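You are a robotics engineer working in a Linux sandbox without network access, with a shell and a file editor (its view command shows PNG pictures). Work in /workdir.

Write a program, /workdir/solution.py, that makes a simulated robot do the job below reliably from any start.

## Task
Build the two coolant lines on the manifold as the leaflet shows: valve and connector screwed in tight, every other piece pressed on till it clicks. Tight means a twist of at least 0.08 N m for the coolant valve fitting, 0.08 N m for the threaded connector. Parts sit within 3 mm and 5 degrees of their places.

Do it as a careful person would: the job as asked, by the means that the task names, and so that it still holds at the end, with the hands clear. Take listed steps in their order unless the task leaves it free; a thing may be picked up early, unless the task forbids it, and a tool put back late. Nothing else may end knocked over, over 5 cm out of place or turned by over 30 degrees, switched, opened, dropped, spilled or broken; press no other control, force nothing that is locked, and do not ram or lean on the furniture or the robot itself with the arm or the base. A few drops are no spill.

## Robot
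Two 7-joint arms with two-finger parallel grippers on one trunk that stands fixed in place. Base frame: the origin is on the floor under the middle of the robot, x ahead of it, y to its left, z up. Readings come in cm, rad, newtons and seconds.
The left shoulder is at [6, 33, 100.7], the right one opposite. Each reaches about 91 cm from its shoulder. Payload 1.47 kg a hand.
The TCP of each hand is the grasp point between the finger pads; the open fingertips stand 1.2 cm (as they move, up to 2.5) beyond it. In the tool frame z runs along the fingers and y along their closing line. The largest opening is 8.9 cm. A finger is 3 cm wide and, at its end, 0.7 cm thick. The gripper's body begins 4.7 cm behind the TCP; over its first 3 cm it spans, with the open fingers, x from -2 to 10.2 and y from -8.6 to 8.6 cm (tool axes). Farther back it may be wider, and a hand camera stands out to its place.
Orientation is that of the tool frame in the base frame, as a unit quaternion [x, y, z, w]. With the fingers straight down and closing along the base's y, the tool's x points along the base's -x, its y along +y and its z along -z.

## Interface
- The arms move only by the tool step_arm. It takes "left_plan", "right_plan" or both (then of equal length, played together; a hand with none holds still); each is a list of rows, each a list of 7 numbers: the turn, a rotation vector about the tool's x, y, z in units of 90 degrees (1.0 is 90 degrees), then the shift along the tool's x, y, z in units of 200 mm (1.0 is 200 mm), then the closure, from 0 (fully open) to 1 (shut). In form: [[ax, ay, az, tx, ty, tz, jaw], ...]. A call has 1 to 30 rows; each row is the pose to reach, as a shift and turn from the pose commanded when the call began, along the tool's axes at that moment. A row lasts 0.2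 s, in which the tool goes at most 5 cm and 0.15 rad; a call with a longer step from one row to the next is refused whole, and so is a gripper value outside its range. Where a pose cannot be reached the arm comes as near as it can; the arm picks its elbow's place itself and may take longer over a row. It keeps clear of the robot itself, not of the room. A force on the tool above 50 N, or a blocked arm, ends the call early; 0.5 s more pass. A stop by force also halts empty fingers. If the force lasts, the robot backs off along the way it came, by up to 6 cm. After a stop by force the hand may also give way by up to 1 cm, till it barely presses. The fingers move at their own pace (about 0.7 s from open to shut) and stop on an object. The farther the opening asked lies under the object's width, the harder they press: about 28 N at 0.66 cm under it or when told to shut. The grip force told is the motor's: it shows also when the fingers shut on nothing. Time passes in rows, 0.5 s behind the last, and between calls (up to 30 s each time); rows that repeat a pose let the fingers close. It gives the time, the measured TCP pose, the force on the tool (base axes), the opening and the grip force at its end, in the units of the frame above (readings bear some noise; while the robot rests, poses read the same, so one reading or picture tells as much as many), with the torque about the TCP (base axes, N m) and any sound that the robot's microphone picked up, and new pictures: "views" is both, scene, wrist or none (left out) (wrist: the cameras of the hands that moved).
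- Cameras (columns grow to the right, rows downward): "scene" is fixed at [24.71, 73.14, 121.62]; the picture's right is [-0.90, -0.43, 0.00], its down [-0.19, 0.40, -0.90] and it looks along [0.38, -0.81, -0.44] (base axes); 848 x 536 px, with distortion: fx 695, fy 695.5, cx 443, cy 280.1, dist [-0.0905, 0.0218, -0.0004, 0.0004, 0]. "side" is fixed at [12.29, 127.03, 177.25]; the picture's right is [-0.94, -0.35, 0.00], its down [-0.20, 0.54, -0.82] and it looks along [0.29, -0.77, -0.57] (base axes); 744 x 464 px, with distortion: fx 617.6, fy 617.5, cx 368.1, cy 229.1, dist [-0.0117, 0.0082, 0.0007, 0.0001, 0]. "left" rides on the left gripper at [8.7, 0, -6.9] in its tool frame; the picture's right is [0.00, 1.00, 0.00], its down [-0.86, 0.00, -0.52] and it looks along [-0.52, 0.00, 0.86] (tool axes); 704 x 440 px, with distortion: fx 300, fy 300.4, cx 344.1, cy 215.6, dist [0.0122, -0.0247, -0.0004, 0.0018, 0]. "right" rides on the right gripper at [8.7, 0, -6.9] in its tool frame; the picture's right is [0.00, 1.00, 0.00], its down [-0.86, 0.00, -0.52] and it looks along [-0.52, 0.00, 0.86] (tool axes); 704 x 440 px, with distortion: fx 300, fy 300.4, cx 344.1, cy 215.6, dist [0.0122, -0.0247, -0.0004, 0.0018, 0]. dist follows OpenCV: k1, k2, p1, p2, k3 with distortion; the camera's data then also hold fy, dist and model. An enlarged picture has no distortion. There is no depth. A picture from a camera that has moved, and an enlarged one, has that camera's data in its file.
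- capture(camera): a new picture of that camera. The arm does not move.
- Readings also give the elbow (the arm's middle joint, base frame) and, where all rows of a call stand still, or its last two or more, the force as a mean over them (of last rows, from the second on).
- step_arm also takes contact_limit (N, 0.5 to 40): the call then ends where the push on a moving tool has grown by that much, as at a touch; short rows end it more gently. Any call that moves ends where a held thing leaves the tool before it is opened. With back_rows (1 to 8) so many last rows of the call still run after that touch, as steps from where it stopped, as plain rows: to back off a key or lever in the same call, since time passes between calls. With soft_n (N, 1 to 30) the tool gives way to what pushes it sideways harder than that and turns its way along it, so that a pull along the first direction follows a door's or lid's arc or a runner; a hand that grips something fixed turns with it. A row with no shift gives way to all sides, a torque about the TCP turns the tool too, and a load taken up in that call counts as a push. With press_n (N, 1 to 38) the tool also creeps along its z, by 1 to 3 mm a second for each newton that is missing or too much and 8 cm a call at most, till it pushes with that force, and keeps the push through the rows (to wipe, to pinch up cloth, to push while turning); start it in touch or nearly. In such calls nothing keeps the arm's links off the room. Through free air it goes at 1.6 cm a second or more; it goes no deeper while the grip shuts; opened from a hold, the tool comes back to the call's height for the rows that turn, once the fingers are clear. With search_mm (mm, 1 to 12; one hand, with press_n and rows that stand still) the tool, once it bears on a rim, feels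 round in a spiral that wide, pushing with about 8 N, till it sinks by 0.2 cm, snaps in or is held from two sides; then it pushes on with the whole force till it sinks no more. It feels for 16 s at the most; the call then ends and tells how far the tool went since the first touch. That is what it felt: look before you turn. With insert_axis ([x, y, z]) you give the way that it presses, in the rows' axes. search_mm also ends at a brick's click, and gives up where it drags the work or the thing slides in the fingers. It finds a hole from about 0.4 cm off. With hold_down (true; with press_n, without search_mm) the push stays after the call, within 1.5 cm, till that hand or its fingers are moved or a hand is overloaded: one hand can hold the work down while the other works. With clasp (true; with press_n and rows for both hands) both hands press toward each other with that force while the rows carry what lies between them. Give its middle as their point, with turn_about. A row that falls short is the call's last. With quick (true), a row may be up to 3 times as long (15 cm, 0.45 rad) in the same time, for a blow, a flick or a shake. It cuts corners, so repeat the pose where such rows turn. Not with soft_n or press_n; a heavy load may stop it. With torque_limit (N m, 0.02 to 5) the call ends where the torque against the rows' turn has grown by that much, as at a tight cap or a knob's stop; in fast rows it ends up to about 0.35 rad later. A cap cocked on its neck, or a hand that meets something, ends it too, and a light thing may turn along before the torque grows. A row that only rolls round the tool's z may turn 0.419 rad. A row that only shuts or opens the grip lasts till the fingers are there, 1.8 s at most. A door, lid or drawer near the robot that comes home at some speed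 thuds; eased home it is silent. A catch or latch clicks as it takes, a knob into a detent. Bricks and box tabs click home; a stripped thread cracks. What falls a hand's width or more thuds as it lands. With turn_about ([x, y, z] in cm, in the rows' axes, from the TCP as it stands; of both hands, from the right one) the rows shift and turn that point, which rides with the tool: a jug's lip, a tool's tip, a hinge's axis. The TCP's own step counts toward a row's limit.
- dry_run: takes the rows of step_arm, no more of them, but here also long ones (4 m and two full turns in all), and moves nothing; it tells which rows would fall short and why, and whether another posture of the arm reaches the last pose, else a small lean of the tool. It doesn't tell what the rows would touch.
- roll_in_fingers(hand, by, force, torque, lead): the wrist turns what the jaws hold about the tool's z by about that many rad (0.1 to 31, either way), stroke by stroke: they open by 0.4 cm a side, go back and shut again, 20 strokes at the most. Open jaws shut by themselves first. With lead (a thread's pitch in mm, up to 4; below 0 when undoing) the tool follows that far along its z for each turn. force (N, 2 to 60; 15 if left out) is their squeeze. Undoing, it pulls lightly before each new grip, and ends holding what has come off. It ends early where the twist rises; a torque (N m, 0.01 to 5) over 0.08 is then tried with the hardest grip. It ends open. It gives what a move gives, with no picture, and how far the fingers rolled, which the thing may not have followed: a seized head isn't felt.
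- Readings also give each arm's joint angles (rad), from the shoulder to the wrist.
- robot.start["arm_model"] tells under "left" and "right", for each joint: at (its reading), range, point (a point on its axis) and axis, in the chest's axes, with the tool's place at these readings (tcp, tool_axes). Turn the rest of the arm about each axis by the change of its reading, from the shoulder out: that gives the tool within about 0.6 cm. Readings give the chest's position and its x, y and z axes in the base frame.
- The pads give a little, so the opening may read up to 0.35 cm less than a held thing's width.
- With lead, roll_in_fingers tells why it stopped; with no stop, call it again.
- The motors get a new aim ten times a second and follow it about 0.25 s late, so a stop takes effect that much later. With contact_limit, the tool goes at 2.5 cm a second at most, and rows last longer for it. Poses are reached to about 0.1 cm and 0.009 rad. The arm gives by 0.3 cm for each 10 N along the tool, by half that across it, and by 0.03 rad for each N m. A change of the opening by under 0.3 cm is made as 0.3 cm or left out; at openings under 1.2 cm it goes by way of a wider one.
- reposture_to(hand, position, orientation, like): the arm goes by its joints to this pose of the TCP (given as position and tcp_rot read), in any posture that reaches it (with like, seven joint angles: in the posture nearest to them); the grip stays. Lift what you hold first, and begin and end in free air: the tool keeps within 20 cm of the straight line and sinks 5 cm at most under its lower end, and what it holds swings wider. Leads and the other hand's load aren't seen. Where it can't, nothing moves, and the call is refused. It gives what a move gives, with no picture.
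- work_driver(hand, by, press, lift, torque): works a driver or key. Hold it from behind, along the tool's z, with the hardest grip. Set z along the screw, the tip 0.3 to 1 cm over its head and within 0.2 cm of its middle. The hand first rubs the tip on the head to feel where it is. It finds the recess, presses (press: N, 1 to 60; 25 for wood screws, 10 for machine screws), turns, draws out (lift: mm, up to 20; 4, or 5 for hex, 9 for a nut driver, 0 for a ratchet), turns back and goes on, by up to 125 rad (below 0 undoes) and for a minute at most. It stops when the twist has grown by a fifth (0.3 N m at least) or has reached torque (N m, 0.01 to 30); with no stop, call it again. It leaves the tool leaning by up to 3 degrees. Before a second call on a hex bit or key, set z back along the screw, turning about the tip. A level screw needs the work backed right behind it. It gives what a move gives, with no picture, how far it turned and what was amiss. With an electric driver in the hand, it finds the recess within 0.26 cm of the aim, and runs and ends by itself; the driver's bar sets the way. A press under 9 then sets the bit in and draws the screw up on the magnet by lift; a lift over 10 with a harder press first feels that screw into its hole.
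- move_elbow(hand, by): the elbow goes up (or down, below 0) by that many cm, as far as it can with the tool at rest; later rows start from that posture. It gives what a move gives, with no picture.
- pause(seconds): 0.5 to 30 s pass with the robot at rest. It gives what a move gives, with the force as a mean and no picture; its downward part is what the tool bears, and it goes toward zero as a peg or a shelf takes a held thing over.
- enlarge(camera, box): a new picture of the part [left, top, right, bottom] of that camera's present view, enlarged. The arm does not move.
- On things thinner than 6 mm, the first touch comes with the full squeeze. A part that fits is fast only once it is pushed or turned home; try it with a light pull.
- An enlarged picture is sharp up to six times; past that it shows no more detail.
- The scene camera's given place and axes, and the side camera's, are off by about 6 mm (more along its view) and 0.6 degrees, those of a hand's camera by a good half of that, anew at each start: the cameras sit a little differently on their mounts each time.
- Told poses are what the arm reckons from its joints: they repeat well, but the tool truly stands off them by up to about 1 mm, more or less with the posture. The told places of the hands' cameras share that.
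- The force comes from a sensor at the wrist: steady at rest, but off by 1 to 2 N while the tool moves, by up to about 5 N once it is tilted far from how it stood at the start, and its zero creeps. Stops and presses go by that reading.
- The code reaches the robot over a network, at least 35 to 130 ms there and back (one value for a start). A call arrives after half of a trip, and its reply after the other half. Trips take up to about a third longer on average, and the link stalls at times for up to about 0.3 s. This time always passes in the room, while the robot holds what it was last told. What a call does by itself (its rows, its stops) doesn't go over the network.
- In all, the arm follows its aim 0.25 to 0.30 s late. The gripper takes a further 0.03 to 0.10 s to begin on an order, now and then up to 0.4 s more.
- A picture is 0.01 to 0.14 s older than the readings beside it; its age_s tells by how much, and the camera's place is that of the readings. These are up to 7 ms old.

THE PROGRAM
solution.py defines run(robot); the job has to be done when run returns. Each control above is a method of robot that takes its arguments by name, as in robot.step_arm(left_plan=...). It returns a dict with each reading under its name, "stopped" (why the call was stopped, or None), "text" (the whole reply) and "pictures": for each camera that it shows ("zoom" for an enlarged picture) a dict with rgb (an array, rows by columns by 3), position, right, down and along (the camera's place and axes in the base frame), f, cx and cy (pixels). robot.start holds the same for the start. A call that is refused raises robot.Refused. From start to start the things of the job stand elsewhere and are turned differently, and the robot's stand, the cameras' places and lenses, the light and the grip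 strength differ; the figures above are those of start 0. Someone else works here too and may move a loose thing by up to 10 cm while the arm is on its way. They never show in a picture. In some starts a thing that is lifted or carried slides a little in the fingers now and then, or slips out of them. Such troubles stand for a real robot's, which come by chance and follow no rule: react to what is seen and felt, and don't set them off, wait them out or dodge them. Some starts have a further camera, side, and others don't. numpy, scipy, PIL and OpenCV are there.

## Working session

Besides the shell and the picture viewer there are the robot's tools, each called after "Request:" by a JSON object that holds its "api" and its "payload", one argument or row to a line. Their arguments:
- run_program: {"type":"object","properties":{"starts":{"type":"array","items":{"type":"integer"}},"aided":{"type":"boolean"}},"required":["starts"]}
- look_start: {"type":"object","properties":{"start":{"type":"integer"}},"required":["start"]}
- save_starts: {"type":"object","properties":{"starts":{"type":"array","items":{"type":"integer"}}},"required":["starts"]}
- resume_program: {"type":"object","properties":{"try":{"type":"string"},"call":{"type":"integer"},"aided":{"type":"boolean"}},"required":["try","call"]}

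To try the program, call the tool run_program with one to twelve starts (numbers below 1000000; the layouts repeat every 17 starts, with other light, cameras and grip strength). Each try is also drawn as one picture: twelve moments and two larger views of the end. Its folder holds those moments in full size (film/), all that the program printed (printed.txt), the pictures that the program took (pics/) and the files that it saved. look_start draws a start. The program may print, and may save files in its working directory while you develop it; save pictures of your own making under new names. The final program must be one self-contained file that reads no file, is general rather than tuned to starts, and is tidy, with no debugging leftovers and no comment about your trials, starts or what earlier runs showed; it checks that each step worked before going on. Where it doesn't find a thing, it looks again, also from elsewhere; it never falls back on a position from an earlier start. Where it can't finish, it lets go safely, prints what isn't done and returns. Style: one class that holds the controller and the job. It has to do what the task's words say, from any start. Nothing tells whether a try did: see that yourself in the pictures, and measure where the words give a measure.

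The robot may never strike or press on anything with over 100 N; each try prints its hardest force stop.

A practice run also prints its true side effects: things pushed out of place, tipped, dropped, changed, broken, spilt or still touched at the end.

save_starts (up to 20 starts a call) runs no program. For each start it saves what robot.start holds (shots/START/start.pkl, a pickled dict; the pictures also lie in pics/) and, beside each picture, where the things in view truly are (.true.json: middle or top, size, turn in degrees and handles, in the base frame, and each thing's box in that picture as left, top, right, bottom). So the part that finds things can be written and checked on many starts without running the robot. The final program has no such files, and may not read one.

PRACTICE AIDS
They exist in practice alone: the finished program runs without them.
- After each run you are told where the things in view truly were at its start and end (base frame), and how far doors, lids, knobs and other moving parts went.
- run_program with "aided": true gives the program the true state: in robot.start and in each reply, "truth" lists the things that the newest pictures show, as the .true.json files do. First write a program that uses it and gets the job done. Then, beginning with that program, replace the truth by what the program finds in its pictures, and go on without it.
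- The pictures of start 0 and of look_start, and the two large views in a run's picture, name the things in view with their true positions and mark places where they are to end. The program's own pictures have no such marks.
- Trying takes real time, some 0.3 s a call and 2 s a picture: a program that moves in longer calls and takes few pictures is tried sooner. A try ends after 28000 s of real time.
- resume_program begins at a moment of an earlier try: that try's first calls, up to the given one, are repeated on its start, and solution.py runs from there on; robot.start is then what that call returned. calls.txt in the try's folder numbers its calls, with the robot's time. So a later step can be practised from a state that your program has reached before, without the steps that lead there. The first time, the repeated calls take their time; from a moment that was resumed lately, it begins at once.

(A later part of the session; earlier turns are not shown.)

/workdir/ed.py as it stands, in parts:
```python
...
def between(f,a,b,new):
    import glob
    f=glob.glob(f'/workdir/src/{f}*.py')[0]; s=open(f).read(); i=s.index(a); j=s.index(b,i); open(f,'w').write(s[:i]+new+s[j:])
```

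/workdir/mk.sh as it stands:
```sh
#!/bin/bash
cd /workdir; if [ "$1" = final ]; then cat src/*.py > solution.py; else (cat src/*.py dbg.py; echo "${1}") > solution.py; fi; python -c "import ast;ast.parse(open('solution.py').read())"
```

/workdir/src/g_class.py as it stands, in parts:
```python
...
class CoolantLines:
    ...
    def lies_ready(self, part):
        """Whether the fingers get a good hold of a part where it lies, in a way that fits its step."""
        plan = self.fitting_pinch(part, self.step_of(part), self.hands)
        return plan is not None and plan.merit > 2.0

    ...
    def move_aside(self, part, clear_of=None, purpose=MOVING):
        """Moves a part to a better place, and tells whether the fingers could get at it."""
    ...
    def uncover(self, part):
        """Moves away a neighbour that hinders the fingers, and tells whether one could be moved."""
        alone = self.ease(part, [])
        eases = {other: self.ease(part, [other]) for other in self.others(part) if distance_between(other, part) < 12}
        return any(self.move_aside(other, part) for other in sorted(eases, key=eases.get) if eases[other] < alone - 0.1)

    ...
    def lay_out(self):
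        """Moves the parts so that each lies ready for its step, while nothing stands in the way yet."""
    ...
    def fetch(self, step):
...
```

```bash
cd /workdir; sed -n 291,700p src/g_class.py
```

```text
        return next((way for way in islice(self.routes(hand, begin, end), 5)
                     if abs(way[-1] - end)[:4].max() < 1.2 and self.as_good(hand, way[-1], end)), None)

    def waypoints(self, hand, joints):
        """Postures by way of which an arm may get to one that it cannot go to directly."""
        halfway = self.arm_places(hand, (self.joints(hand) + joints) / 2)[0]
        tools = [self.above(hand, tool, least) for tool, least in ((self.tool(hand), 0), (halfway, 0), (halfway, 8))]
        for pitch, ahead, beside in product((0.5, 0.0, 1.0), (-9, 2), (0.5, 0.0, 0.9)):
            tools.append(pose(rot_y(-pitch) @ TOOL_DOWN, (ahead, beside * self.shoulder(hand)[1], 27)))
        return (found.joints for found in (self.posture(hand, tool, joints) for tool in tools) if found)

    def way_to(self, hand, joints, tried):
        """A route to a posture, or else to a waypoint not yet tried from which there is one; with its goal."""
        here = self.joints(hand)
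        way = self.route(hand, here, joints)
        if way is not None:
            return way, joints
        for via in self.waypoints(hand, joints):
            way = None if any(abs(via - old).max() < 0.2 for old in tried) else next(self.routes(hand, here, via), None)
            begin = here if way is None else self.swivel(hand, way[-1], via)[1]
            if abs(begin - here).max() > 0.1 and self.route(hand, begin, joints) is not None:
                return way, via
        raise Setback("no clear way for the arm")

    def travel(self, hand, joints):
        """Takes the arm to a posture through free air."""
        tried = []
        for _ in range(7):
            way, goal = self.way_to(hand, joints, tried)
            if self.go_along(hand, way):
                self.bring_elbow(hand, goal)
                tried.append(goal)
                if goal is joints and self.as_good(hand, self.joints(hand), joints):
                    return
        raise Setback("the arm does not take the posture")

    def go_along(self, hand, way):
        """Leads the tool as these postures would, and tells whether the arm has kept to them to the end."""
        effort = np.cumsum(np.where(freedom(self.arms[hand], way) < 0.13, 4, 1))
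        for piece in np.split(way, 1 + np.flatnonzero(np.diff(effort * (effort[-1] // 13 + 1) // (effort[-1] + 1)))):
            tools = forward(self.arms[hand], piece)[0]
            steps = inverse(self.aim[hand]) @ tools
            reply = self.rows(hand, np.hstack([rot_vector(steps[:, :3, :3]), steps[:, :3, 3]]))
            distance, angle = apart(self.told(hand), tools[-1])
            self.aim[hand] = self.told(hand) if distance > 0.25 or angle > 0.03 else self.aim[hand]
            if reply["stopped"] or distance > 1 or angle > 0.1:
                raise Setback(f"the arm did not get through: {reply['stopped'] or 'it fell short'}")
            if abs(self.joints(hand) - piece[-1]).max() > 0.25:
                return False
        return True

    def swivel(self, hand, joints, goal):
        """How far the elbow can be raised, with the tool at rest, toward where a goal has it; and the posture then."""
        arm = self.arms[hand]
        way = steer(arm, np.linspace(joints, goal, 8), forward(arm, joints)[0][None])
        heights = forward(arm, way)[1][:, 0, 2]
        end = heights.argmax() or -1
        clear = self.arm_room(hand, way).min() > min(-1.5, self.arm_room(hand, joints) - 0.5)
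        return (heights[end] - heights[0], way[end]) if clear and abs(heights[end] - heights[0]) > 0.6 else (0.0, joints)

    def bring_elbow(self, hand, goal):
        lift = self.swivel(hand, self.joints(hand), goal)[0]
        if lift:
            self.call("move_elbow", hand=hand, by=float(lift))

    def above(self, hand, tool, least):
        """A tool pose raised till hand and load pass over everything."""
        return shifted(tool, max(least, 1.8 - self.hand_room(hand, tool)) * Z)

    def hover(self, hand, tool, near, least):
        found = self.posture(hand, self.above(hand, tool, least), near) or self.posture(hand, self.above(hand, tool, 2.0), near)
        if found is None:
            raise Setback("the arm cannot get above the place")
        self.travel(hand, found.joints)

    def rise(self, hand, least):
        self.move_freely(hand, self.above(hand, self.tool(hand), least))

    def rest_posture(self, hand):
        """A posture out of the other arm's way: before the own shoulder, with the hand's camera turned outward."""
        shoulder, plans = self.arms[hand].shoulder, []
        side = np.sign(shoulder[1])
        for ahead, outward, spin in product((36, 41, 46, 51), (8, 4, 0, -5, -10), (1.5, 0.8, 0)):
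            place = shoulder[0] + ahead, shoulder[1] + side * outward, self.bench[hand][2, 3] + 33
            found = self.posture(hand, inverse(self.bench[hand]) @ pose(rot_z(side * spin) @ TOOL_DOWN, place), terrain=self.terrain)
            if found:
                room = min(4, self.arm_room(hand, found.joints, self.terrain))
                plans.append((0.5 * found.cost + 0.1 * (ahead - outward) - 0.5 * spin - 0.3 * room, found.joints))
        return min(plans, key=lambda plan: plan[0])[1] if plans else self.joints(hand)

    def rest(self, hand):
        if max(apart(self.told(hand), forward(self.arms[hand], self.resting[hand])[0])) > 0.5:
            self.travel(hand, self.resting[hand])

    def use(self, hand):
        if self.active != hand:
            self.rest(HANDS[hand == "left"])
            self.active = hand

    # ------------------------------------------------------------ looking

    def vantages(self, hand, target, distance):
        """Postures from which the hand's camera sees a target clear of the fingers."""
        self.use(hand)
        self.grip(hand, WIDEST)
        outward = target - self.shoulder(hand)
        found = []
        for heading, pitch, spin in product((np.arctan2(outward[1], outward[0]), 0.0, 0.7, -0.7),
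                                            np.radians([0, 20, 40, 60, 80]), np.radians(np.arange(0, 360, 45))):
            turn = rot_z(heading) @ rot_y(-pitch) @ TOOL_DOWN @ rot_z(spin)
            sight = turn @ CAMERA[:3, :3] @ unit([0, -0.25, 1])
            tool = pose(turn, target - distance * sight - turn @ CAMERA[:3, 3])
            spot = self.posture(hand, tool, self.joints(hand)) if sight[2] < -0.45 and self.hand_room(hand, tool) > 1.5 else None
            if spot:
                hidden = headroom(self.terrain.fingers[2], target - np.arange(3, distance, 0.3)[:, None] * sight) < 0
                found.append(Record(joints=spot.joints, cost=spot.cost + 2 * hidden, sight=sight, turn=turn))
        return found

    def go_to_vantage(self, hand, spots, dislike):
        """Takes the camera to the best of these vantages that the arm can get to."""
        if not spots:
            raise Setback("no place to look from")
        spots = sorted(spots, key=lambda spot: spot.cost + dislike(spot) + 2 * self.whim())[:6]
        spot = next((spot for spot in spots if self.route(hand, self.joints(hand), spot.joints) is not None), spots[0])
        self.travel(hand, spot.joints)
        return spot

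    def close_views(self, hand, target, radius, steepness, toward=None, count=2):
        """Near views of a target from different sides, looking down about this steeply and about this way."""
        def dislike(spot):
            return (4 * abs(spot.sight[2] + steepness) + (0 if toward is None else 4 * (1 - unit(spot.sight[:2]) @ toward[:2]))
                    + sum(0.2 * length(spot.joints - old.joints) + 5 * max(0, 1 - angle_between(spot.sight, old.sight))
                          for old in taken))

        spots, taken, views = [], [], []
        for distance in (14, 18, 23, 28):
            spots += self.vantages(hand, target, distance) if len(spots) < 40 else []
        for _ in range(count):
            taken.append(self.go_to_vantage(hand, spots, dislike))
            views.append(self.look_at(hand, target, radius))
        return views

    def nearest_hand(self, point):
        return min(self.hands, key=lambda hand: length(point - self.shoulder(hand)) - 4 * (hand == self.active))

    def find_bench(self):
        """Finds the manifold in the hands' first views, else in views with the hands turned."""
        views = [self.view(hand, self.lens[hand]) for hand in HANDS]
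        for swing in (0.5, -1.0, 0.5, None):
            bench, score = find_manifold(views)
            if score > 0.4:
                break
            if swing is None:
                raise Setback("the manifold is not to be seen")
            for hand in HANDS:
                self.glide(hand, turned(self.tool(hand), rot_z(swing), self.tool(hand)[:3, 3]), contact_limit=8)
                views.append(self.view(hand, self.call("capture", camera=hand)["pictures"][hand]))
        self.bench, self.ends = {hand: bench for hand in HANDS}, bench_ends(views, bench)
        self.set_lane(0.88)

    def calibrate_hand(self, hand):
        """Measures the bench frame, as this arm reckons it, and its camera's mount from views of the manifold."""
        target = BLOCK_TOP / 2 * Z
        far = self.vantages(hand, target, 25)
        near = self.vantages(hand, target, 15) + self.vantages(hand, target, 17) or far
        seen, views = [], []

        def sameness(spot):
            return -2.5 * min((0.5 * length(rot_vector(spot.turn @ old.turn.T)) + 2 * angle_between(spot.sight, old.sight)
                               for old in seen), default=-2 * spot.sight[2])

        while len(views) < 18:
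            seen.append(self.go_to_vantage(hand, near if len(views) % 3 else far, sameness))
            views.append(self.look_at(hand, target, 9))
            if len(views) in (12, 15, 18):
                bench, mount, marks = calibrate(views, find_manifold(views, pose())[0])
                if marks >= 24:
                    self.bench[hand], self.mount[hand] = self.bench[hand] @ bench, mount
                    self.hands.append(hand)
                    return
        print(f"The {hand} camera could not be calibrated.")

    def built(self):
        return [step.part for step in self.steps if step.part]

    def others(self, part):
        return [other for other in self.loose if other is not part]

    def terrain_with(self, parts):
        return make_terrain(with_parts(self.ground, parts))

    def remap(self):
        self.terrain = self.terrain_with(self.loose + self.built())

    def survey(self, distance=30.0):
        """Looks over the whole bench: finds the loose parts and maps all else."""
        stations = [((-3, beside, 0), (0, 0, -1)) for beside in (-29, 0, 29)]
        stations += [((7, beside, 0), (0, 0, -1)) for beside in (-16, 16)]
        stations += [((3, beside, 0), (0.6, 0.01 * beside, -1)) for beside in (-35, -11, 11, 33)]
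        first = self.nearest_hand(self.tool(self.active)[:3, 3]) == "left"
        views, (height, width) = [], self.lens["left"]["rgb"].shape[:2]
        for target, sight in sorted(stations, key=lambda station: station[0][1], reverse=first):
            hand = self.nearest_hand(target)
            try:
                self.go_to_vantage(hand, self.vantages(hand, np.array(target, float), distance),
                                   lambda spot: 5 * angle_between(spot.sight, sight) + 1.5 * (1 + spot.turn[1, 1]))
            except Setback:
                continue
            views += [self.look(hand, (left * width, 0, (left + 0.57) * width, 0.68 * height)) for left in (0, 0.43)]
        if len(views) < 6:
            raise Setback("the bench cannot be looked over")
        self.ends = np.sort([*self.ends, *bench_ends(views, pose())])[[0, -1]]
        front, back = free_depth(views)
        wanted = [step.shape for step in self.steps if not step.part]
        self.loose = find_parts(views, (BACK > front - 2) & (BACK < back + 1) & (BESIDE < 48), wanted, self.built())
        self.ground = map_ground(views, front, back, self.loose + self.built())
        self.remap()
        self.set_lane(1.0)

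    def inspect(self, part, views):
        """Fits a loose part and its neighbours to near views."""
        everything = self.loose + self.built()
        for near in sorted(self.loose, key=lambda other: distance_between(other, part)):
            if distance_between(near, part) < 7:
                trial = Record(shape=near.shape, frame=near.frame)
                if refine(trial, views, [other for other in everything if other is not near]) > 0.42:
                    near.frame = trial.frame
                elif near is part:
                    raise Setback(f"the {part.shape.name} is not where it was")
        self.remap()

    # ------------------------------------------------------------ planning

    def approach(self, hand, tool, terrain, near=None):
        """The posture for a tool pose that the arm can also come down to from over everything, or None."""
        found = self.posture(hand, tool, near, terrain)
        rise = max(5.5, 2.0 - headroom(terrain.passing, carry(tool, np.vstack(hand_points(3.0)))))
        raised = found and self.posture(hand, shifted(tool, rise * Z), found.joints, terrain)
        return found if raised and abs(raised.joints - found.joints)[5:].max() < 1.5 else None

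    def best_pinch(self, part, others, hands, purpose, sequel):
        """The best way for one of the hands to take a part that also allows what is to follow, or None.

        The sequel gives the worth of what follows, or None, from a hand, the part's pose in it and the width.
        """
        terrain = self.terrain_with(others)
        options = pinches(part, terrain, purpose)
        for option in options:
            option.merit += self.whim()
        plans, settled, worth = [], set(), {}
        for option in sorted(options, key=lambda option: -option.merit):
            held, attitude = inverse(option.tool) @ part.frame, np.round(option.tool[:3, :3], 2).tobytes()
            for hand in hands if attitude not in settled else ():
                key = hand, *np.round(8 * held[:3, 2]), *np.round(4 * held[:3, 3])
                if key not in worth:
                    worth[key] = sequel(hand, held, option.width)
                if worth[key] is not None:
                    settled.add(attitude)
                    found = self.approach(hand, option.tool, terrain)
                    if found:
                        plans.append(Record(**vars(option), hand=hand, joints=found.joints, held=held, purpose=purpose,
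                                            value=option.merit + worth[key] - 0.4 * found.cost + 0.2 * (hand == self.active)))
            if len(plans) > 24:
                break
        return max(plans, key=lambda plan: plan.value, default=None)

    def best_tool(self, hand, tools, terrain, near=None):
        """Of tool poses with their merit, the best one that the arm reaches, or None."""
        plans = []
        outward = unit((tools[0][0][:3, 3] - self.shoulder(hand)) * [1, 1, 0]) if tools else None
        for tool, merit in sorted(tools, key=lambda entry: -entry[1] - entry[0][:3, 2] @ outward):
            found = self.approach(hand, tool, terrain, near) if len(plans) < 5 else None
            if found:
                plans.append(Record(tool=tool, joints=found.joints, value=merit - 0.4 * found.cost))
        return max(plans, key=lambda plan: plan.value, default=None)

    def fitting_pinch(self, part, step, hands):
        """The best way to take a part from where it lies straight to its place, with the earlier steps done."""
        earlier = self.steps[:self.steps.index(step)]
        others = [other for other in self.others(part) if self.step_of(other) not in earlier]
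        others += [before.part or before for before in earlier]
        terrain = self.terrain_with(others)

        def sequel(hand, held, width):
            plan = self.best_tool(hand, upright_tools(step, held, width, terrain, True), terrain)
            return plan and plan.value

        return self.best_pinch(part, others, hands, FITTING, sequel)

    def step_of(self, part):
        """The last step that may still need this part."""
        return [step for step in self.steps if step.shape is part.shape and not step.part][-1]

    def lies_ready(self, part):
        """Whether the fingers get a good hold of a part where it lies, in a way that fits its step."""
        plan = self.fitting_pinch(part, self.step_of(part), self.hands)
        return plan is not None and plan.merit > 2.0

    def places_for(self, part, clear_of):
        """Free spots, each as a list of poses for a part: first where it would lie ready, then anywhere else."""
        heights = with_parts(self.ground, self.others(part) + self.built())
        here, around, spare = part.frame, spread(heights, 0.8), []
        spots = [spot for spot in free_spots(heights, part.shape) if not clear_of or length(spot - middle_of(clear_of)) > 12]
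        for spot in sorted(spots[:8], key=lambda spot: sum(shape is part.shape and length(spot - old) < 2 for shape, old in self.laid)):
            ready, free = [], []
            for heading in np.radians([0, 180, 90, 270, 45, 135, 225, 315]):
                part.frame = laid_down(part.shape, spot, heading, pose(TOOL_DOWN.T) @ here)
                if headroom(around, carry(part.frame, part.shape.skin)) > -0.1 and max(apart(part.frame, here)) > 0.7:
                    (ready if self.lies_ready(part) else free).append((spot, heading))
            part.frame = here
            if free and length(spot - carry(here, part.shape.middle)) > 5:
                spare.append(free)
            if ready:
                yield ready
        yield from spare

    def moving_pinch(self, part, places, hands, purpose):
        """The best way to take a part to one of these places."""
        others = self.others(part) + self.built()
        terrain = self.terrain_with(others)

        def sequel(hand, held, width):
            plan = self.best_tool(hand, laying_tools(part.shape, places, held, width, terrain, 1.2), terrain)
            return plan and plan.value

        return self.best_pinch(part, others, hands, purpose, sequel)

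    def ease(self, part, others, purpose=MOVING):
        """The merit of the best way to pick a part up at all, among these others and what is built."""
        plan = self.best_pinch(part, others + self.built(), self.hands, purpose, lambda *_: 0.0)
        return plan.merit if plan else -np.inf

    # ------------------------------------------------------------ handling

    def plan_closely(self, part, planner):
        """Looks closely at a loose part and brings the hand above it, as the planner (given the hands) says."""
        plan = planner(self.hands)
        if plan is None:
            return None
        hand, middle = plan.hand, middle_of(part)
        self.inspect(part, self.close_views(hand, middle, 7.0, 0.87, count=4 if part.shape is VALVE else 2))
        plan = planner([hand])
        if plan:
            self.hover(hand, plan.tool, plan.joints, 5.5)
            heights = with_parts(self.ground, self.others(part) + self.built())
            if coverage(part.shape, part.frame, self.look_at(hand, middle, 7.0), heights) < 0.7:
                raise Setback(f"the {part.shape.name} has been moved")
        return plan

    def take(self, part, planner):
        """Picks up a loose part as the planner says, and tells whether it found a way."""
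        plan = self.plan_closely(part, planner)
        if plan is None:
            return False
        hand = plan.hand
        self.grip(hand, plan.opening)
        self.move_freely(hand, shifted(plan.tool, -2.2 * plan.down))
        touched = self.glide(hand, plan.tool, 0.25, contact_limit=3)
        miss = (self.tool(hand) - plan.tool)[:3, 3]
        if touched:
            self.glide(hand, shifted(self.tool(hand), -0.02 * plan.down))
        if -miss @ plan.down > max(0.2, plan.depth - 0.3):
            raise Setback(f"the fingers met something beside the {part.shape.name}")
        self.grip(hand, 0.0)
        slack = WIDEST if plan.purpose == GATHERING else 0.8 * (part.shape is VALVE)
        if not max(0.5, plan.width - 0.5 - slack) < self.width(hand) < plan.width + 0.3 + slack:
            raise Setback(f"the fingers did not close on the {part.shape.name}")
        slid = (self.tool(hand) - plan.tool)[:3, 3] @ plan.tool[:3, :3] * [1, 0, 1]
        self.held = Record(hand=hand, part=part, pose=shifted(plan.held, -slid), width=self.width(hand))
        if part.shape is VALVE and plan.purpose == FITTING:
            self.held.pose[1, 3] = np.sign(self.held.pose[1, 1]) * (self.held.width / 2 - 1.08)
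        self.loose.remove(part)
        self.remap()
        self.move_freely(hand, shifted(self.tool(hand), -1.5 * plan.down), 0.5)
        self.rise(hand, 3.5)
        self.check_hold()
        return True

    def check_hold(self):
        """Makes sure that the part is still in the fingers, and sees how it sits there."""
        hand, shape = self.held.hand, self.held.part.shape
        if abs(self.width(hand) - self.held.width) > 0.5:
            raise Setback(f"the {shape.name} slipped out of the fingers")
        tool = self.tool(hand)
        frame = tool @ self.held.pose
        view = self.look_at(hand, carry(frame, shape.middle), shape.radius + 1.2)
        firm = np.array([0.7, 0.7 if shape is VALVE else 3.0, 0.7, 2.5, 2.5, 2.5])[:, None] * np.kron(np.eye(2), tool[:3, :3].T)
        alike = [other for other in self.loose + self.built() if other.shape.colour == shape.colour]
        for spreads in ((0.6, 0.4, 0.3, 0.2), (0.15, 0.1, 0.07, 0.07, 0.05)):
            frame = fit(shape, frame, evidence(shape, frame, [view], alike, 2 * spreads[0]), spreads, firm)
        if coverage(shape, frame, view) < 0.25:
            raise Setback(f"the {shape.name} is not seen in the fingers")
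        ends = np.outer([0, shape.height], Z)
        if length(carry(frame, ends) - carry(tool @ self.held.pose, ends)).max() > 0.18:
            self.held.pose = inverse(tool) @ frame

    def release(self, opening):
        """Opens the fingers a little beyond a width, and tells where the part is left."""
        hand, part = self.held.hand, self.held.part
        part.frame, self.held = self.tool(hand) @ self.held.pose, None
        self.grip(hand, min(WIDEST, opening + 0.15 + 2 * PLAY))
        return part

    def lay_down(self, places):
        hand = self.held.hand
        tools = laying_tools(self.held.part.shape, places, self.held.pose, self.held.width, self.terrain, 2.5)
        plan = self.best_tool(hand, tools, self.terrain, self.joints(hand))
        if plan is None:
            raise Setback(f"no place to lay the {self.held.part.shape.name} down")
        self.hover(hand, plan.tool, plan.joints, 4.0)
```

```bash
cd /workdir; sed -n 701,1120p src/g_class.py
```

```text
        self.move_freely(hand, shifted(plan.tool, 1.2 * Z))
        self.glide(hand, shifted(plan.tool, -0.1 * Z), 0.15, contact_limit=2.5)
        self.loose.append(self.release(self.width(hand)))
        self.remap()
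        self.rise(hand, 4.0)

    def move_aside(self, part, clear_of=None, purpose=MOVING):
        """Moves a part to a better place, and tells whether the fingers could get at it."""
        if self.ease(part, self.others(part), purpose) > -np.inf:
            for places in self.places_for(part, clear_of):
                if self.take(part, lambda hands: self.moving_pinch(part, places, hands, purpose)):
                    self.laid.append((part.shape, places[0][0]))
                    self.lay_down(places)
                    return True
        return False

    def gather(self, part):
        """Fetches a part out of a corner with whatever hold there is, and looks how it has come to lie."""
        moved = self.move_aside(part, purpose=GATHERING)
        if moved:
            self.survey()
        return moved

    def uncover(self, part):
        """Moves away a neighbour that hinders the fingers, and tells whether one could be moved."""
        alone = self.ease(part, [])
        eases = {other: self.ease(part, [other]) for other in self.others(part) if distance_between(other, part) < 12}
        return any(self.move_aside(other, part) for other in sorted(eases, key=eases.get) if eases[other] < alone - 0.1)

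    def best_push(self, part, hands):
        """The best way for one of the hands to push a part to where it has more room, or None."""
        heights = with_parts(self.ground, self.others(part) + self.built())
        terrain, plans = make_terrain(heights), []

        def worth(placed):
            ease = max((pinch.merit for pinch in pinches(placed, terrain, MOVING)), default=0)
            return ease + room_around(placed, heights) + 0.05 * min(length(placed.frame[:2, 3]), 14)

        least = worth(part) + 0.3
        gains = [(shift, worth(placed) - least) for shift, placed in slides(part, heights)]
        for aside in (0, 0.6, 1.2, 1.8, 2.4):
            for (shift, gain), side in product(gains, {aside, -aside}):
                tools = pushing_tools(part, shift, side, terrain, self.terrain) if gain > 0 else []
                for hand in hands:
                    plan = self.best_tool(hand, tools, self.terrain)
                    if plan and self.posture(hand, shifted(plan.tool, shift), plan.joints, terrain):
                        plans.append(Record(tool=plan.tool, joints=plan.joints, hand=hand, shift=shift,
                                            value=plan.value + gain - 0.08 * length(shift)))
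            if plans:
                return max(plans, key=lambda plan: plan.value)
        return None

    def nudge(self, part):
        """Pushes a part out of a tight place with the fingertips, and tells whether there was a way."""
        plan = self.plan_closely(part, lambda hands: self.best_push(part, hands))
        if plan is None:
            return False
        hand = plan.hand
        self.grip(hand, 0.0)
        self.move_freely(hand, shifted(plan.tool, 2.5 * Z))
        if not self.glide(hand, plan.tool, 0.25, contact_limit=3):
            self.glide(hand, shifted(plan.tool, plan.shift + 0.5 * unit(plan.shift)), 0.3, contact_limit=5)
            self.glide(hand, shifted(self.tool(hand), -0.3 * unit(plan.shift)))
        self.rise(hand, 4.0)
        self.survey()
        return True

    def lay_out(self):
        """Moves the parts so that each lies ready for its step, while nothing stands in the way yet."""
        dealt_with = []
        for _ in range(16):
            part = next((part for part in self.loose if part not in dealt_with and not self.lies_ready(part)), None)
            if part is None:
                return
            if self.move_aside(part) or not (self.uncover(part) or self.nudge(part) or self.gather(part)):
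                dealt_with.append(part)

    def fetch(self, step):
        for _ in range(6):
            parts = [part for part in self.loose if part.shape is step.shape]
            if not parts:
                raise Setback(f"the {step.shape.name} is not to be found")
            parts.sort(key=lambda part: length(part.frame[:2, 3]))
            if any(self.take(part, lambda hands: self.fitting_pinch(part, step, hands)) for part in parts):
                return
            remedies = self.move_aside, self.uncover, self.gather, self.nudge
            if not any(remedy(part) for remedy in remedies for part in parts):
                break
        raise Setback(f"the fingers cannot get at the {step.shape.name}")

    def set_on(self, step):
        """Carries the held part to its port or ball, and leaves it standing there."""
        hand, name = self.held.hand, step.shape.name
        plan = self.best_tool(hand, upright_tools(step, self.held.pose, self.held.width, self.terrain), self.terrain, self.joints(hand))
        if plan is None:
            raise Setback(f"the {name} is not held in a way that fits")
        foot = plan.tool @ self.held.pose
        self.hover(hand, plan.tool, plan.joints, 3.0)
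        self.move_freely(hand, shifted(plan.tool, 2.5 * Z))
        self.check_hold()
        options = [tool for tool, _ in upright_tools(step, self.held.pose, self.held.width, self.terrain)]
        goal = min(options, key=lambda tool: length(rot_vector(tool[:3, :3] @ plan.tool[:3, :3].T)), default=None)
        if goal is None or length(rot_vector(goal[:3, :3] @ plan.tool[:3, :3].T)) > 0.6:
            raise Setback(f"the {name} has slid in the fingers")
        clear = 1.9 if step.shape is FLAT_NOZZLE else 1.3
        self.move_freely(hand, shifted(goal, (clear + 0.5) * Z), 0.5)
        self.move_freely(hand, shifted(goal, clear * Z), 0.25)
        clicked = self.seat(step, goal)
        step.part = self.release(max(self.width(hand), np.ptp(step.shape.points @ self.held.pose[1, :3])))
        step.part.frame[:3, 3], step.fast = foot[:3, 3], clicked
        self.remap()
        self.rise(hand, 2.0)

    def seat(self, step, goal):
        """Lowers the held part into its port or onto its ball, and tells whether it clicked.

        A nozzle rides high on its ball till it snaps on, so it is pressed as hard as the grip bears. The pads that
        hold the flat one rub on the bead below, and would pull the hose off if they were drawn back shut.
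        """
        hand, clicks = self.held.hand, self.clicks

        def height():
            return (self.tool(hand) - goal)[2, 3] * (self.clicks == clicks)

        def press(force):
            if step.below and self.clicks == clicks:
                self.settle(hand, force, goal[2, 3] - 0.4)

        self.glide(hand, shifted(goal, -0.25 * Z), 0.1, contact_limit=4)
        if step.shape is not FLAT_NOZZLE:
            for _ in range(2):
                if step.below and height() > SEATED + 0.12:
                    press(SEATING_PUSH)
                    self.wiggle(hand)
            if height() > (0.7 if step.below else 0.22):
                self.feel_in(hand, SEATING_PUSH, 4)
            press(SEATING_PUSH)
            if height() > (0.7 if step.below else 0.45):
                raise Setback(f"the {step.shape.name} did not find its place")
        if step.shape.swivels:
            press(GRIP_BEARS + PADS_RUB * (step.shape is FLAT_NOZZLE))
        self.relax(hand)
        return self.clicks > clicks

    def reach_down(self, frame, headings, opening, turn):
        """Brings a hand above a frame with its fingers along the frame's axis, in one of these headings.

        It has to be able to make a turn, given as a rotation vector, from there.
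        """
        plans = []
        for hand, heading in product(self.hands, headings):
            tool = frame @ pose(rot_z(heading) @ TOOL_DOWN, fingertip(opening) * Z)
            found = [self.posture(hand, turned(tool, rot(share * turn), frame[:3, 3]), terrain=self.terrain)
                     for share in (0, 0.5, 1)]
            if all(found) and abs(found[0].joints - found[2].joints).max() < length(turn) + 0.8:
                plans.append((sum(f.cost for f in found) / 3 + 0.1 * length(found[0].joints - self.joints(hand))
                              - (hand == self.active), hand, tool, found[0].joints))
        if not plans:
            raise Setback("no arm reaches the place from above")
        _, hand, tool, joints = min(plans, key=lambda plan: plan[0])
        self.use(hand)
        self.hover(hand, tool, joints, 3.0)
        self.grip(hand, opening)
        return hand, tool

    def pinch_top(self, step, turn, headings=None, crown=None):
        """Takes a part that stands in its place from above, so that it can be given a turn."""
        shape, axis = step.shape, step.part.frame[:3, 2]
        height, width = crown or shape.crown
        headings = headings or ((0, 180) if shape.wide else range(0, 360, 30))
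        hand, tool = self.reach_down(shifted(step.part.frame, height * axis), np.radians(headings), width + 1.35, turn)
        self.move_freely(hand, shifted(tool, (shape.height - height + 0.25) * axis))
        self.move_freely(hand, tool, 0.3)
        self.grip(hand, 0.0)
        if abs(self.width(hand) - width) > 0.3:
            raise Setback(f"the fingers did not close on the {shape.name}")
        return hand, tool

    def turn_in_port(self, step, twist):
        """Lifts a fitting just off its thread, turns it and sets it down again."""
        hand, tool = self.pinch_top(step, twist * Z)
        self.glide(hand, shifted(tool, 0.27 * Z), 0.1)
        self.twist(hand, twist)
        self.glide(hand, shifted(self.tool(hand), -0.5 * Z), 0.08, contact_limit=4)
        self.let_go_of_top(hand)
        step.part.frame = step.part.frame @ pose(rot_z(twist))

    def let_go_of_top(self, hand):
        self.relax(hand)
        self.grip(hand, self.width(hand) + 1.35)
        self.rise(hand, 2.0)

    def screw_in(self, step):
        """Starts a fitting's thread under a light push, and runs it in till a little of it is left."""
        hand, tool = self.pinch_top(step, -0.8 * Z)
        self.glide(hand, shifted(tool, -0.3 * Z), 0.1)
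        self.twist(hand, -0.8)
        self.glide(hand, self.tool(hand))
        self.call("roll_in_fingers", hand=hand, by=THREAD_TURNS * 2 * np.pi - 1.3, force=15, torque=0.06, lead=THREAD_PITCH_MM)
        self.aim[hand], step.part.frame[2, 3] = self.told(hand), step.frame[2, 3]
        self.let_go_of_top(hand)

    def tighten(self, step):
        """Turns a fitting on in small steps till it resists enough, and tells whether it did."""
        hand, twists = self.pinch_top(step, -1.9 * Z)[0], [0.0, 0.0]
        while len(twists) < 22 and np.mean(twists[-2:]) < TIGHT_NM:
            self.twist(hand, -0.1 if max(twists[-2:]) < 0.05 else -0.04)
            twists.append(self.borne(hand)[5])
        tight = np.mean(twists[-2:]) >= TIGHT_NM
        if tight and step.shape is CONNECTOR:
            self.twist(hand, -TIGHTENING, swing=0.04)
        self.let_go_of_top(hand)
        return tight

    def turn_valve_on(self, step, angle):
        """Turns the tight valve further by its body, which bears more twist than its ball."""
        hand = self.pinch_top(step, -angle * Z, headings=(90, 270), crown=(2.4, 2.15))[0]
        self.twist(hand, -angle, swing=0.03)
        self.let_go_of_top(hand)
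        step.part.frame = step.part.frame @ pose(rot_z(-angle))

    def press_on(self, step):
        """Takes a part on its ball from above, turns it as it is to stand and, if it is not yet fast, presses it home."""
        stands = step.part.frame
        turn = rot_vector(step.frame[:3, :3] @ stands[:3, :3].T)
        hand = self.pinch_top(step, turn)[0]
        spring = step.fast * step.shape.swivels * (0.015 * unit(turn * [1, 1, 0]) + 0.1 * turn * [1, 1, 0])
        self.lead(hand, turned(self.tool(hand), rot(spring) @ rot(turn), carry(stands, JOINT)))
        step.fast = step.fast or self.push(hand, HARDEST_PUSH)
        self.let_go_of_top(hand)
        step.part.frame = step.frame

    def measure(self, step, steepness):
        """Looks at a step's place, notes how its part stands there and tells how far that is from finished, or None."""
        shape, middle = step.shape, carry(step.frame, step.shape.middle)
        facing = step.part.frame[:3, 1] if shape is VALVE else None
        views = self.close_views(self.nearest_hand(middle), middle, shape.radius + 2.5, steepness, facing)
        others, starts = [part for part in self.built() + self.loose if part is not step.part], [step.part.frame]
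        if shape.swivels:
            starts += [step.frame @ turned(pose(rot_z(twist)), rot(0.35 * lean), JOINT) for lean in (X, -X, Y, -Y)
                       for twist in np.radians([0, 60, 120] if shape.wide else [0])]
        trials = [Record(shape=shape, frame=frame) for frame in starts]
        scores = [refine(trial, views, others, 0.4) for trial in trials]
        seen = inverse(step.frame) @ trials[int(np.argmax(scores))].frame
        offset, tilt = carry(seen, JOINT) - JOINT, angle_between(seen[:3, 2], Z)
        lean = rot(tilt * unit(np.cross(Z, seen[:3, 2])))
        twist = yaw_of(lean.T @ seen[:3, :3])
        if shape is not VALVE:
            twist = shape.wide * ((twist + np.pi / 2) % np.pi - np.pi / 2)
        highest, most_tilt = (1.0, 0.7) if shape.swivels else (0.75, 0.25)
        unseen = max(scores) < (0.15 if self.carried_by(step) else 0.3)
        if unseen or length(offset[:2]) > 0.4 or offset[2] > highest or tilt > most_tilt:
            return None
        stands = turned(pose(rot_z(twist)), lean if shape.swivels else np.eye(3), JOINT)
        step.part.frame = step.frame @ shifted(stands, max(offset[2], 0) * Z)
        self.remap()
        return Record(score=max(scores), aside=length(offset[:2]), high=offset[2], tilt=tilt, twist=twist, askew=np.hypot(tilt, twist))

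    def examine(self, step):
        found = self.measure(step, 0.55) or self.measure(step, 0.85)
        if found is None:
            self.forget(step)
            raise Setback(f"the {step.shape.name} does not stand in its place")
        return found

    def carried_by(self, step):
        return [above for above in self.steps if above.below is step and above.part]

    def forget(self, step):
        step.part, step.fast, step.done = None, False, False
        for above in self.carried_by(step):
            self.forget(above)

    def fasten(self, step):
        """Screws a fitting tight. Its thread takes whole turns, so the valve's handle is first set as it is to end."""
        found = self.examine(step)
        if found.high > 0.25:
            for _ in range(5 if step.shape is VALVE else 0):
                if abs(found.twist - TIGHTENING) > 0.035:
                    self.turn_in_port(step, np.clip(TIGHTENING - found.twist, -2, 2))
                    found = self.examine(step)
            self.screw_in(step)
        step.fast = any(self.tighten(step) for _ in range(4))
        found = self.examine(step)
        for _ in range(2):
            if step.fast and 0.035 < found.twist < 0.5:
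                self.turn_valve_on(step, found.twist)
                found = self.examine(step)
        return found

    def click_on(self, step):
        """Presses a part on till it clicks, and aims a nozzle till it stands as it should."""
        found = self.examine(step)
        for _ in range(5):
            if not step.fast or step.shape.swivels and found.askew > ASKEW:
                self.press_on(step)
                found = self.examine(step)
        return found

    def branch_twist(self, step):
        """How far the branch is turned, told from where its nozzles stand, as they hide its balls."""
        middle = carry(step.frame, step.shape.height * Z)
        views = self.close_views(self.nearest_hand(middle), middle, 6.5, 0.7)
        nozzles = [Record(shape=above.shape, frame=above.frame) for above in self.carried_by(step)]
        others = [part for part in self.built() if part.shape is not ROUND_NOZZLE]
        if len(nozzles) < 2 or min(refine(one, views, others + [other], 0.4) for one, other in (nozzles, nozzles[::-1])) < 0.4:
            return 0.0
        span = carry(nozzles[1].frame, JOINT) - carry(nozzles[0].frame, JOINT)
        return np.arctan2(-span[0], span[1])

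    def aim_branch(self, step):
        """Turns the branch on its ball by the foot of a nozzle, till it stands as it should. It springs back a little."""
        nozzle, foot = self.carried_by(step)[0], step.frame[:3, 3]
        for _ in range(3):
            twist = self.branch_twist(step)
            if abs(twist) < BRANCH_ASKEW:
                return
            turn = -twist - np.copysign(BRANCH_SPRING, twist)
            nozzle.part.frame = turned(nozzle.frame, rot_z(twist), foot)
            hand = self.pinch_top(nozzle, turn * Z, headings=(0, 180), crown=(0.3, 2.0))[0]
            self.lead(hand, turned(self.tool(hand), rot_z(turn), foot))
            self.let_go_of_top(hand)
            nozzle.part.frame = nozzle.frame

    def carry_out(self, step):
        self.step = step
        if step.part is None:
            self.fetch(step)
            self.set_on(step)
        if step.fast and step.shape is BRANCH and self.carried_by(step):
            self.aim_branch(step)
        elif self.carried_by(step):  # It is pressed home through the part that it carries.
            self.examine(step)
        else:
            found = self.click_on(step) if step.below else self.fasten(step)
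            step.fast &= found.high < 0.25
            if not step.fast:
                raise Setback(f"the {step.shape.name} is not home")
            if step.shape.swivels and found.askew > MOST_ASKEW:
                raise Setback(f"the {step.shape.name} stands askew")
        step.done = True

    def work_up_to(self, step):
        """Carries out a step, after any earlier one that has come undone."""
        step.done = False
        for _ in range(len(self.steps) + 2):
            undone = [other for other in self.steps[:self.steps.index(step) + 1] if not other.done]
            if not undone:
                return
            self.carry_out(undone[0])
        raise Setback("the line keeps coming apart")

    def clear_hand(self):
        """Lays down what is still held, and gets the hand clear of things."""
        hand = self.active
        if self.held and self.width(hand) > 0.5:
            self.glide(hand, self.above(hand, self.tool(hand), 1.0), contact_limit=15)
            spots = free_spots(with_parts(self.ground, self.loose + self.built()), self.held.part.shape)
            self.lay_down(list(product(spots[:4], np.radians(np.arange(0, 360, 45)))))
        self.held = None
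        if self.opening[hand] == 0:
            self.grip(hand, self.width(hand) + 2 * PLAY)
        self.glide(hand, self.above(hand, self.tool(hand), 1.0), contact_limit=15)

    def recover(self):
        self.clear_hand()
        self.survey(30.0 - 3 * (self.setbacks % 3))

    def persist(self, action, remedy):
        """Does something, again after a remedy each time it does not work out, and tells whether it did."""
        for self.setbacks in range(ATTEMPTS):
            try:
                if self.setbacks:
                    remedy()
                action()
                return True
            except Setback as setback:
                print(f"Setback: {setback}.")
        return False

    def prepare(self):
        if self.ends is None:
            self.find_bench()
        for hand in sorted(HANDS, key=lambda hand: -length(self.shoulder(hand))):
            if hand not in self.hands and length(self.shoulder(hand)[:2]) < 78:
                self.calibrate_hand(hand)
        if not self.hands:
            raise Setback("no camera could be calibrated")
        self.set_lane(1.0)
        self.survey()

    def build(self):
        """Carries out the steps, and at the end goes once more over the parts that later work may have turned."""
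        self.persist(self.lay_out, self.recover)
        movable = [step for step in self.steps if step.shape.swivels or step.shape is BRANCH]
        for step in [step for step in self.steps if not step.done] + movable:
            if not self.persist(lambda: self.work_up_to(step), self.recover):
                return

    def withdraw(self):
        if self.held or self.opening[self.active] == 0:
            self.clear_hand()
        for hand in HANDS:
            self.rest(hand)

    def run(self):
        if self.persist(self.prepare, lambda: self.active and self.clear_hand()):
            self.build()
        if self.active:
            self.persist(self.withdraw, self.clear_hand)
        undone = [step.shape.name for step in self.steps if not step.done]
        print("Not done: " + ", ".join(undone) if undone else "Both coolant lines are built.")


def run(robot):
    CoolantLines(robot).run()
```

```bash
cd /workdir; for d in runs/05[4-9]_start*; do n=$(grep -c "nudge" $d/trace.txt 2>/dev/null); g=$(grep -c "gather" $d/trace.txt 2>/dev/null); echo "$d nudge=$n gather=$g"; done; cat dbg.py | head -80; cat v/simA.txt
```

```text
runs/054_start1 nudge=3 gather=0
runs/054_start10 nudge=2 gather=0
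runs/054_start11 nudge=0 gather=0
runs/054_start12 nudge=0 gather=0
runs/054_start13 nudge=0 gather=0
runs/054_start14 nudge=0 gather=0
runs/054_start15 nudge=0 gather=0
runs/054_start16 nudge=0 gather=0
runs/054_start3 nudge=1 gather=0
runs/054_start7 nudge=0 gather=0
runs/054_start8 nudge=7 gather=0
runs/054_start9 nudge=0 gather=0
runs/055_start3 nudge=0 gather=0
runs/056_start1 nudge=1 gather=1
runs/057_start13 nudge=0 gather=0
runs/058_start13 nudge=0 gather=0
runs/059_start10 nudge=7 gather=1
runs/059_start18 nudge=0 gather=0
runs/059_start19 nudge=0 gather=0
runs/059_start21 nudge=0 gather=0
runs/059_start22 nudge=1 gather=0
runs/059_start23 nudge=1 gather=0
runs/059_start25 nudge=2 gather=0
runs/059_start29 nudge=0 gather=0
runs/059_start3 nudge=1 gather=0
runs/059_start30 nudge=0 gather=0
runs/059_start7 nudge=1 gather=0
runs/059_start9 nudge=0 gather=0

# ---- development harness
import pickle,time,traceback
STOP=None; TRIES=6; RESUME=None; EXP=None
import io,zlib
_SH={x.name:x for x in(VALVE,CONNECTOR,SHORT_HOSE,LONG_HOSE,BRANCH,ROUND_NOZZLE,FLAT_NOZZLE)}
_KEYS=('step','white','mount','bench','opening','aim','hands','active','ends','lane','resting','steps','loose','held','ground','clicks','state','idle')
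class _P(pickle.Pickler):
    def persistent_id(s,o):
        if o is Record: return 'Record'
        return o.name if isinstance(o,Record) and hasattr(o,'skin') else None
class _U(pickle.Unpickler):
    def persistent_load(s,n): return Record if n=='Record' else _SH[n]
def _save(s):
    d={k:getattr(s,k) for k in _KEYS}; d['state']={k:v for k,v in d['state'].items() if k not in('pictures','text')}
    b=io.BytesIO(); _P(b).dump(d); return zlib.compress(b.getvalue(),1)
def _load(s,b):
    for k,v in _U(io.BytesIO(zlib.decompress(b))).load().items(): setattr(s,k,v)
    s.remap()
    for st in s.steps:
        if not hasattr(st,'fast'): st.fast=st.done

def tell(s,tag,name):
    import builtins
    h=s.active; s.N[0]+=1; T=s.robot.capture(camera=h)['truth']
    m=f"{tag} {[(t['name'][:5],*t['centre'],t['yaw'],t['tilt']) for t in T if any(n in t['name'] for n in name.split()) and t['centre'][2]>75.5]} w{s.width(h)} F{s.borne(h)}"
    builtins.print(m); s.LOG('TRUTH '+m)
def _wrap(s,name,show=None):
    f=getattr(s,name)
    def g(*a,**k):
        t=time.process_time(); d=' '.join(x.shape.name if hasattr(x,'shape') and hasattr(x.shape,'name') else x for x in a if isinstance(x,str) or isinstance(x,Record))
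        name=='lies_ready' or s.LOG(f"> {name} {d}"); s.tag.append(name)
        if name not in('close_views','lies_ready'): s.STATES[s.N[0]]=_save(s)
        try: r=f(*a,**k)
        finally: s.tag.pop()
        if show: s.LOG(f"< {name} {d} {show(r)} cpu{time.process_time()-t:.1f}")
        return r
    setattr(s,name,g)
def run(robot):
    np.set_printoptions(precision=2,suppress=True,linewidth=200)
    if RESUME: robot.start['pictures']={h:robot.capture(camera=h)['pictures'][h] for h in HANDS}
    s=CoolantLines(robot); pics=[]; lines=[]; s.tag=['top']; N=[0]; snaps=[]
    s.STATES={}; s.N=N
    s.LOG=lambda m: lines.append(f"[{N[0]}] {m}")
    raw=s.call
    def call(c,**k):
        N[0]+=1
        try: r=raw(c,**k)
        except Setback:
            s.LOG(f"refused {c} {k} from {s.joints(k.get('hand','left'))}"); raise
        h=k.get('hand') or k.get('camera') or ('left' if 'left_plan' in k else 'right')
        if c=='enlarge':
            p=dict(r['pictures']['zoom']); p['rgb']=cv2.imencode('.jpg',p['rgb'][:,:,::-1],[1,97,cv2.IMWRITE_JPEG_SAMPLING_FACTOR,0x111111])[1]
            p.update(hand=h,tag='/'.join(s.tag[1:]),w=s.width(h),bench=s.bench[h],mount=s.mount[h],white=s.white[h],n=N[0],tool=s.tool(h),truth=r.get('truth'),
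                     parts=[(q.shape.name,q.frame.copy()) for q in s.loose+s.built()],held=s.held and (s.held.part.shape.name,s.held.pose.copy())); pics.append(p)
        elif c!='reposture_to' or r['stopped']:
            ex=[l for l in r['text'].splitlines() if not l.startswith(('left','right','clock','chest'))]
            s.LOG(f"   {c[:4]} {h[0]} { {a:b for a,b in k.items() if a in('contact_limit','press_n','search_mm','torque_limit')} or ''} p{s.tool(h)[:3,3]} F{np.array(r[h+'_ft_force'])@s.bench[h][:3,:3]} Tz{r[h+'_ft_torque'][2]} w{s.width(h)} g{r[h+'_gripper_force']} {' '.join(ex).replace('the force on the tool changed by as much as was asked','TOUCH').split('; the commanded pose')[0][:230]} {' '.join(l for l in ex if 'heard' in l)}")
        return r
    s.call=call
    rr=s.rows
    def rows(h,steps,**o):
        r=rr(h,steps,**o); e=inverse(s.bench[h])@s.aim[h]; lines[-1]+=f" aim-p{(e-s.tool(h))[:3,3]} n{len(steps)} q{s.joints(h)}"; return r
    s.rows=rows
    ga=s.go_along
    def go_along(h,way):
        k=len(lines); ok=ga(h,way); lines[k:]=[f"[{N[0]}]    go {h[0]} n{len(way)} {'' if ok else 'STRAYED'} p{s.tool(h)[:3,3]} q{s.joints(h)} dq{abs(s.joints(h)-way[-1]).max():.2f}"]; return ok
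    s.go_along=go_along
    be=s.bring_elbow
    def bring_elbow(h,J):
        k=len(lines); z=s.state[h+'_elbow'][2]; p=s.tool(h); be(h,J)
        if len(lines)>k: lines[k:]=[f"[{N[0]}]    elbow {s.state[h+'_elbow'][2]-z:.1f} moved{length((p-s.tool(h))[:3,3]):.2f} q{s.joints(h)} dq{abs(s.joints(h)-J).max():.2f}"]
    s.bring_elbow=bring_elbow
    P=lambda p: p and f"{p.hand} merit{p.merit:.2f} val{p.value:.2f} w{p.width:.2f} d{p.depth:.2f} z{p.tool[:3,2]} axis{p.held[:3,2]} foot{p.held[:3,3]}"
    for n in('gather','aim_branch','nudge','move_aside','uncover','turn_valve_on','take','lay_down','set_on','screw_in','tighten','turn_in_port','press_on','recover','close_views','carry_out'): _wrap(s,n)
    _wrap(s,'calibrate_hand',lambda r:[(h,s.bench[h][:3,3]) for h in s.hands])
    def sv(r): snaps.append((s.ground,[(q.shape.name,q.frame.copy()) for q in s.loose],dict(s.bench),s.lane,list(s.hands))); return [(q.shape.name[:3],round(q.score,2)) for q in s.loose]
    _wrap(s,'survey',sv); _wrap(s,'lies_ready')
    _wrap(s,'check_hold',lambda r:f"axis{s.held.pose[:3,2]} x{s.held.pose[:3,0]} foot{s.held.pose[:3,3]}")
    _wrap(s,'examine',lambda r:{k:round(float(v),3) for k,v in vars(r).items()})
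 4 OK  rows3401 cpu65 y-38.6 free[0.0, 0.0, 0.01, 0.01, 0.01, 0.01] carry n381 high168 front21 mv:bra mv:rou mv:rou mv:con mv:val VAL CON SHO BRA ROU ROU LON FLA BRA ROU ROU FLA
 6 OK  rows3293 cpu68 y-38.7 free[0.01, 0.01, 0.01, 0.03, 0.03, 0.03] carry n301 high61 front7 push:bra[ 2. -2.] mv:bra mv:fla mv:rou mv:rou VAL CON SHO mv:bra BRA ROU ROU LON FLA BRA ROU ROU FLA
```

```bash
cd /workdir; cat > e26.py <<'EOF'
from ed import *
between('g','    def lay_out(self):','    def fetch(self, step):','''    def lay_out(self):
        """Moves the parts so that each lies ready for its step, while nothing stands in the way yet."""
        dealt_with, stuck = [], []
        for _ in range(16):
            part = next((part for part in self.loose if part not in dealt_with and not self.lies_ready(part)), None)
            if part is None:
                return
            remedies = (self.nudge, self.gather) if stuck.count(part.shape) < 2 else (self.gather, self.nudge)
            if self.move_aside(part):
                dealt_with.append(part)
            elif not self.uncover(part):
                stuck.append(part.shape)
                if not any(remedy(part) for remedy in remedies):
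                    dealt_with.append(part)

''')
EOF
cat ed.py; python e26.py; sed -n '/def lay_out/,/def fetch/p' src/g_class.py
```

```text
def sub(f,a,b):
    import glob
    f=glob.glob(f'/workdir/src/{f}*.py')[0]; s=open(f).read(); assert s.count(a)==1,(f,s.count(a),a); open(f,'w').write(s.replace(a,b))
def between(f,a,b,new):
    import glob
    f=glob.glob(f'/workdir/src/{f}*.py')[0]; s=open(f).read(); i=s.index(a); j=s.index(b,i); open(f,'w').write(s[:i]+new+s[j:])
    def lay_out(self):
        """Moves the parts so that each lies ready for its step, while nothing stands in the way yet."""
        dealt_with, stuck = [], []
        for _ in range(16):
            part = next((part for part in self.loose if part not in dealt_with and not self.lies_ready(part)), None)
            if part is None:
                return
            remedies = (self.nudge, self.gather) if stuck.count(part.shape) < 2 else (self.gather, self.nudge)
            if self.move_aside(part):
                dealt_with.append(part)
            elif not self.uncover(part):
                stuck.append(part.shape)
                if not any(remedy(part) for remedy in remedies):
                    dealt_with.append(part)

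    def fetch(self, step):
```

```bash
cd /workdir; ./mk.sh final; python - <<'EOF'
import ast,re,collections
src=open('solution.py').read()
t=ast.parse(src)
defs=[]
for n in ast.walk(t):
    if isinstance(n,(ast.FunctionDef,ast.ClassDef)): defs.append(n.name)
for n in t.body:
    if isinstance(n,ast.Assign):
        for x in ast.walk(n):
            if isinstance(x,ast.Name) and isinstance(x.ctx,ast.Store): defs.append(x.id)
    if isinstance(n,(ast.Import,ast.ImportFrom)):
        defs+= [a.asname or a.name for a in n.names]
for d in sorted(set(defs)):
    c=len(re.findall(r'\b'+re.escape(d)+r'\b',src))
    if c<2: print('unused',d)
# unused locals / args
for f in ast.walk(t):
    if isinstance(f,ast.FunctionDef):
        st={x.id for x in ast.walk(f) if isinstance(x,ast.Name) and isinstance(x.ctx,ast.Store)}|{a.arg for a in f.args.args}
        ld={x.id for x in ast.walk(f) if isinstance(x,ast.Name) and isinstance(x.ctx,ast.Load)}
        u=st-ld-{'_','self'}
        if u: print(f.name,u)
L=src.splitlines()
print(len(L),[ (i+1,len(l)) for i,l in enumerate(L) if len(l)>120])
print([l for l in L if '#' in l and not l.strip().startswith('# ---')])
EOF
```

```text
unused __init__
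2258 [(194, 125), (244, 123), (455, 121), (489, 121), (599, 126), (647, 133), (683, 121), (728, 121), (738, 133), (743, 122), (764, 124), (773, 132), (925, 123), (989, 131), (1017, 121), (1048, 125), (1061, 125), (1071, 130), (1204, 127), (1261, 122), (1288, 121), (1298, 122), (1299, 123), (1334, 122), (1357, 123), (1407, 124), (1486, 121), (1498, 128), (1512, 133), (1540, 129), (1558, 127), (1596, 122), (1689, 126), (1730, 125), (1731, 136), (1814, 128), (1936, 136), (2041, 127), (2065, 122), (2099, 135), (2148, 127), (2154, 122)]
['    heights[boards & (BESIDE > 30) & (heights > BOARD_TOP + 1)] = TALLEST  # Tools of bright steel mirror the bench.', '    if step.shape is FLAT_NOZZLE:  # The pads slide past the bead below, which is no wider than the foot that they hold.', '    if shape is VALVE:  # Its handle comes to rest on the bench.', '        elif self.carried_by(step):  # It is pressed home through the part that it carries.']
```

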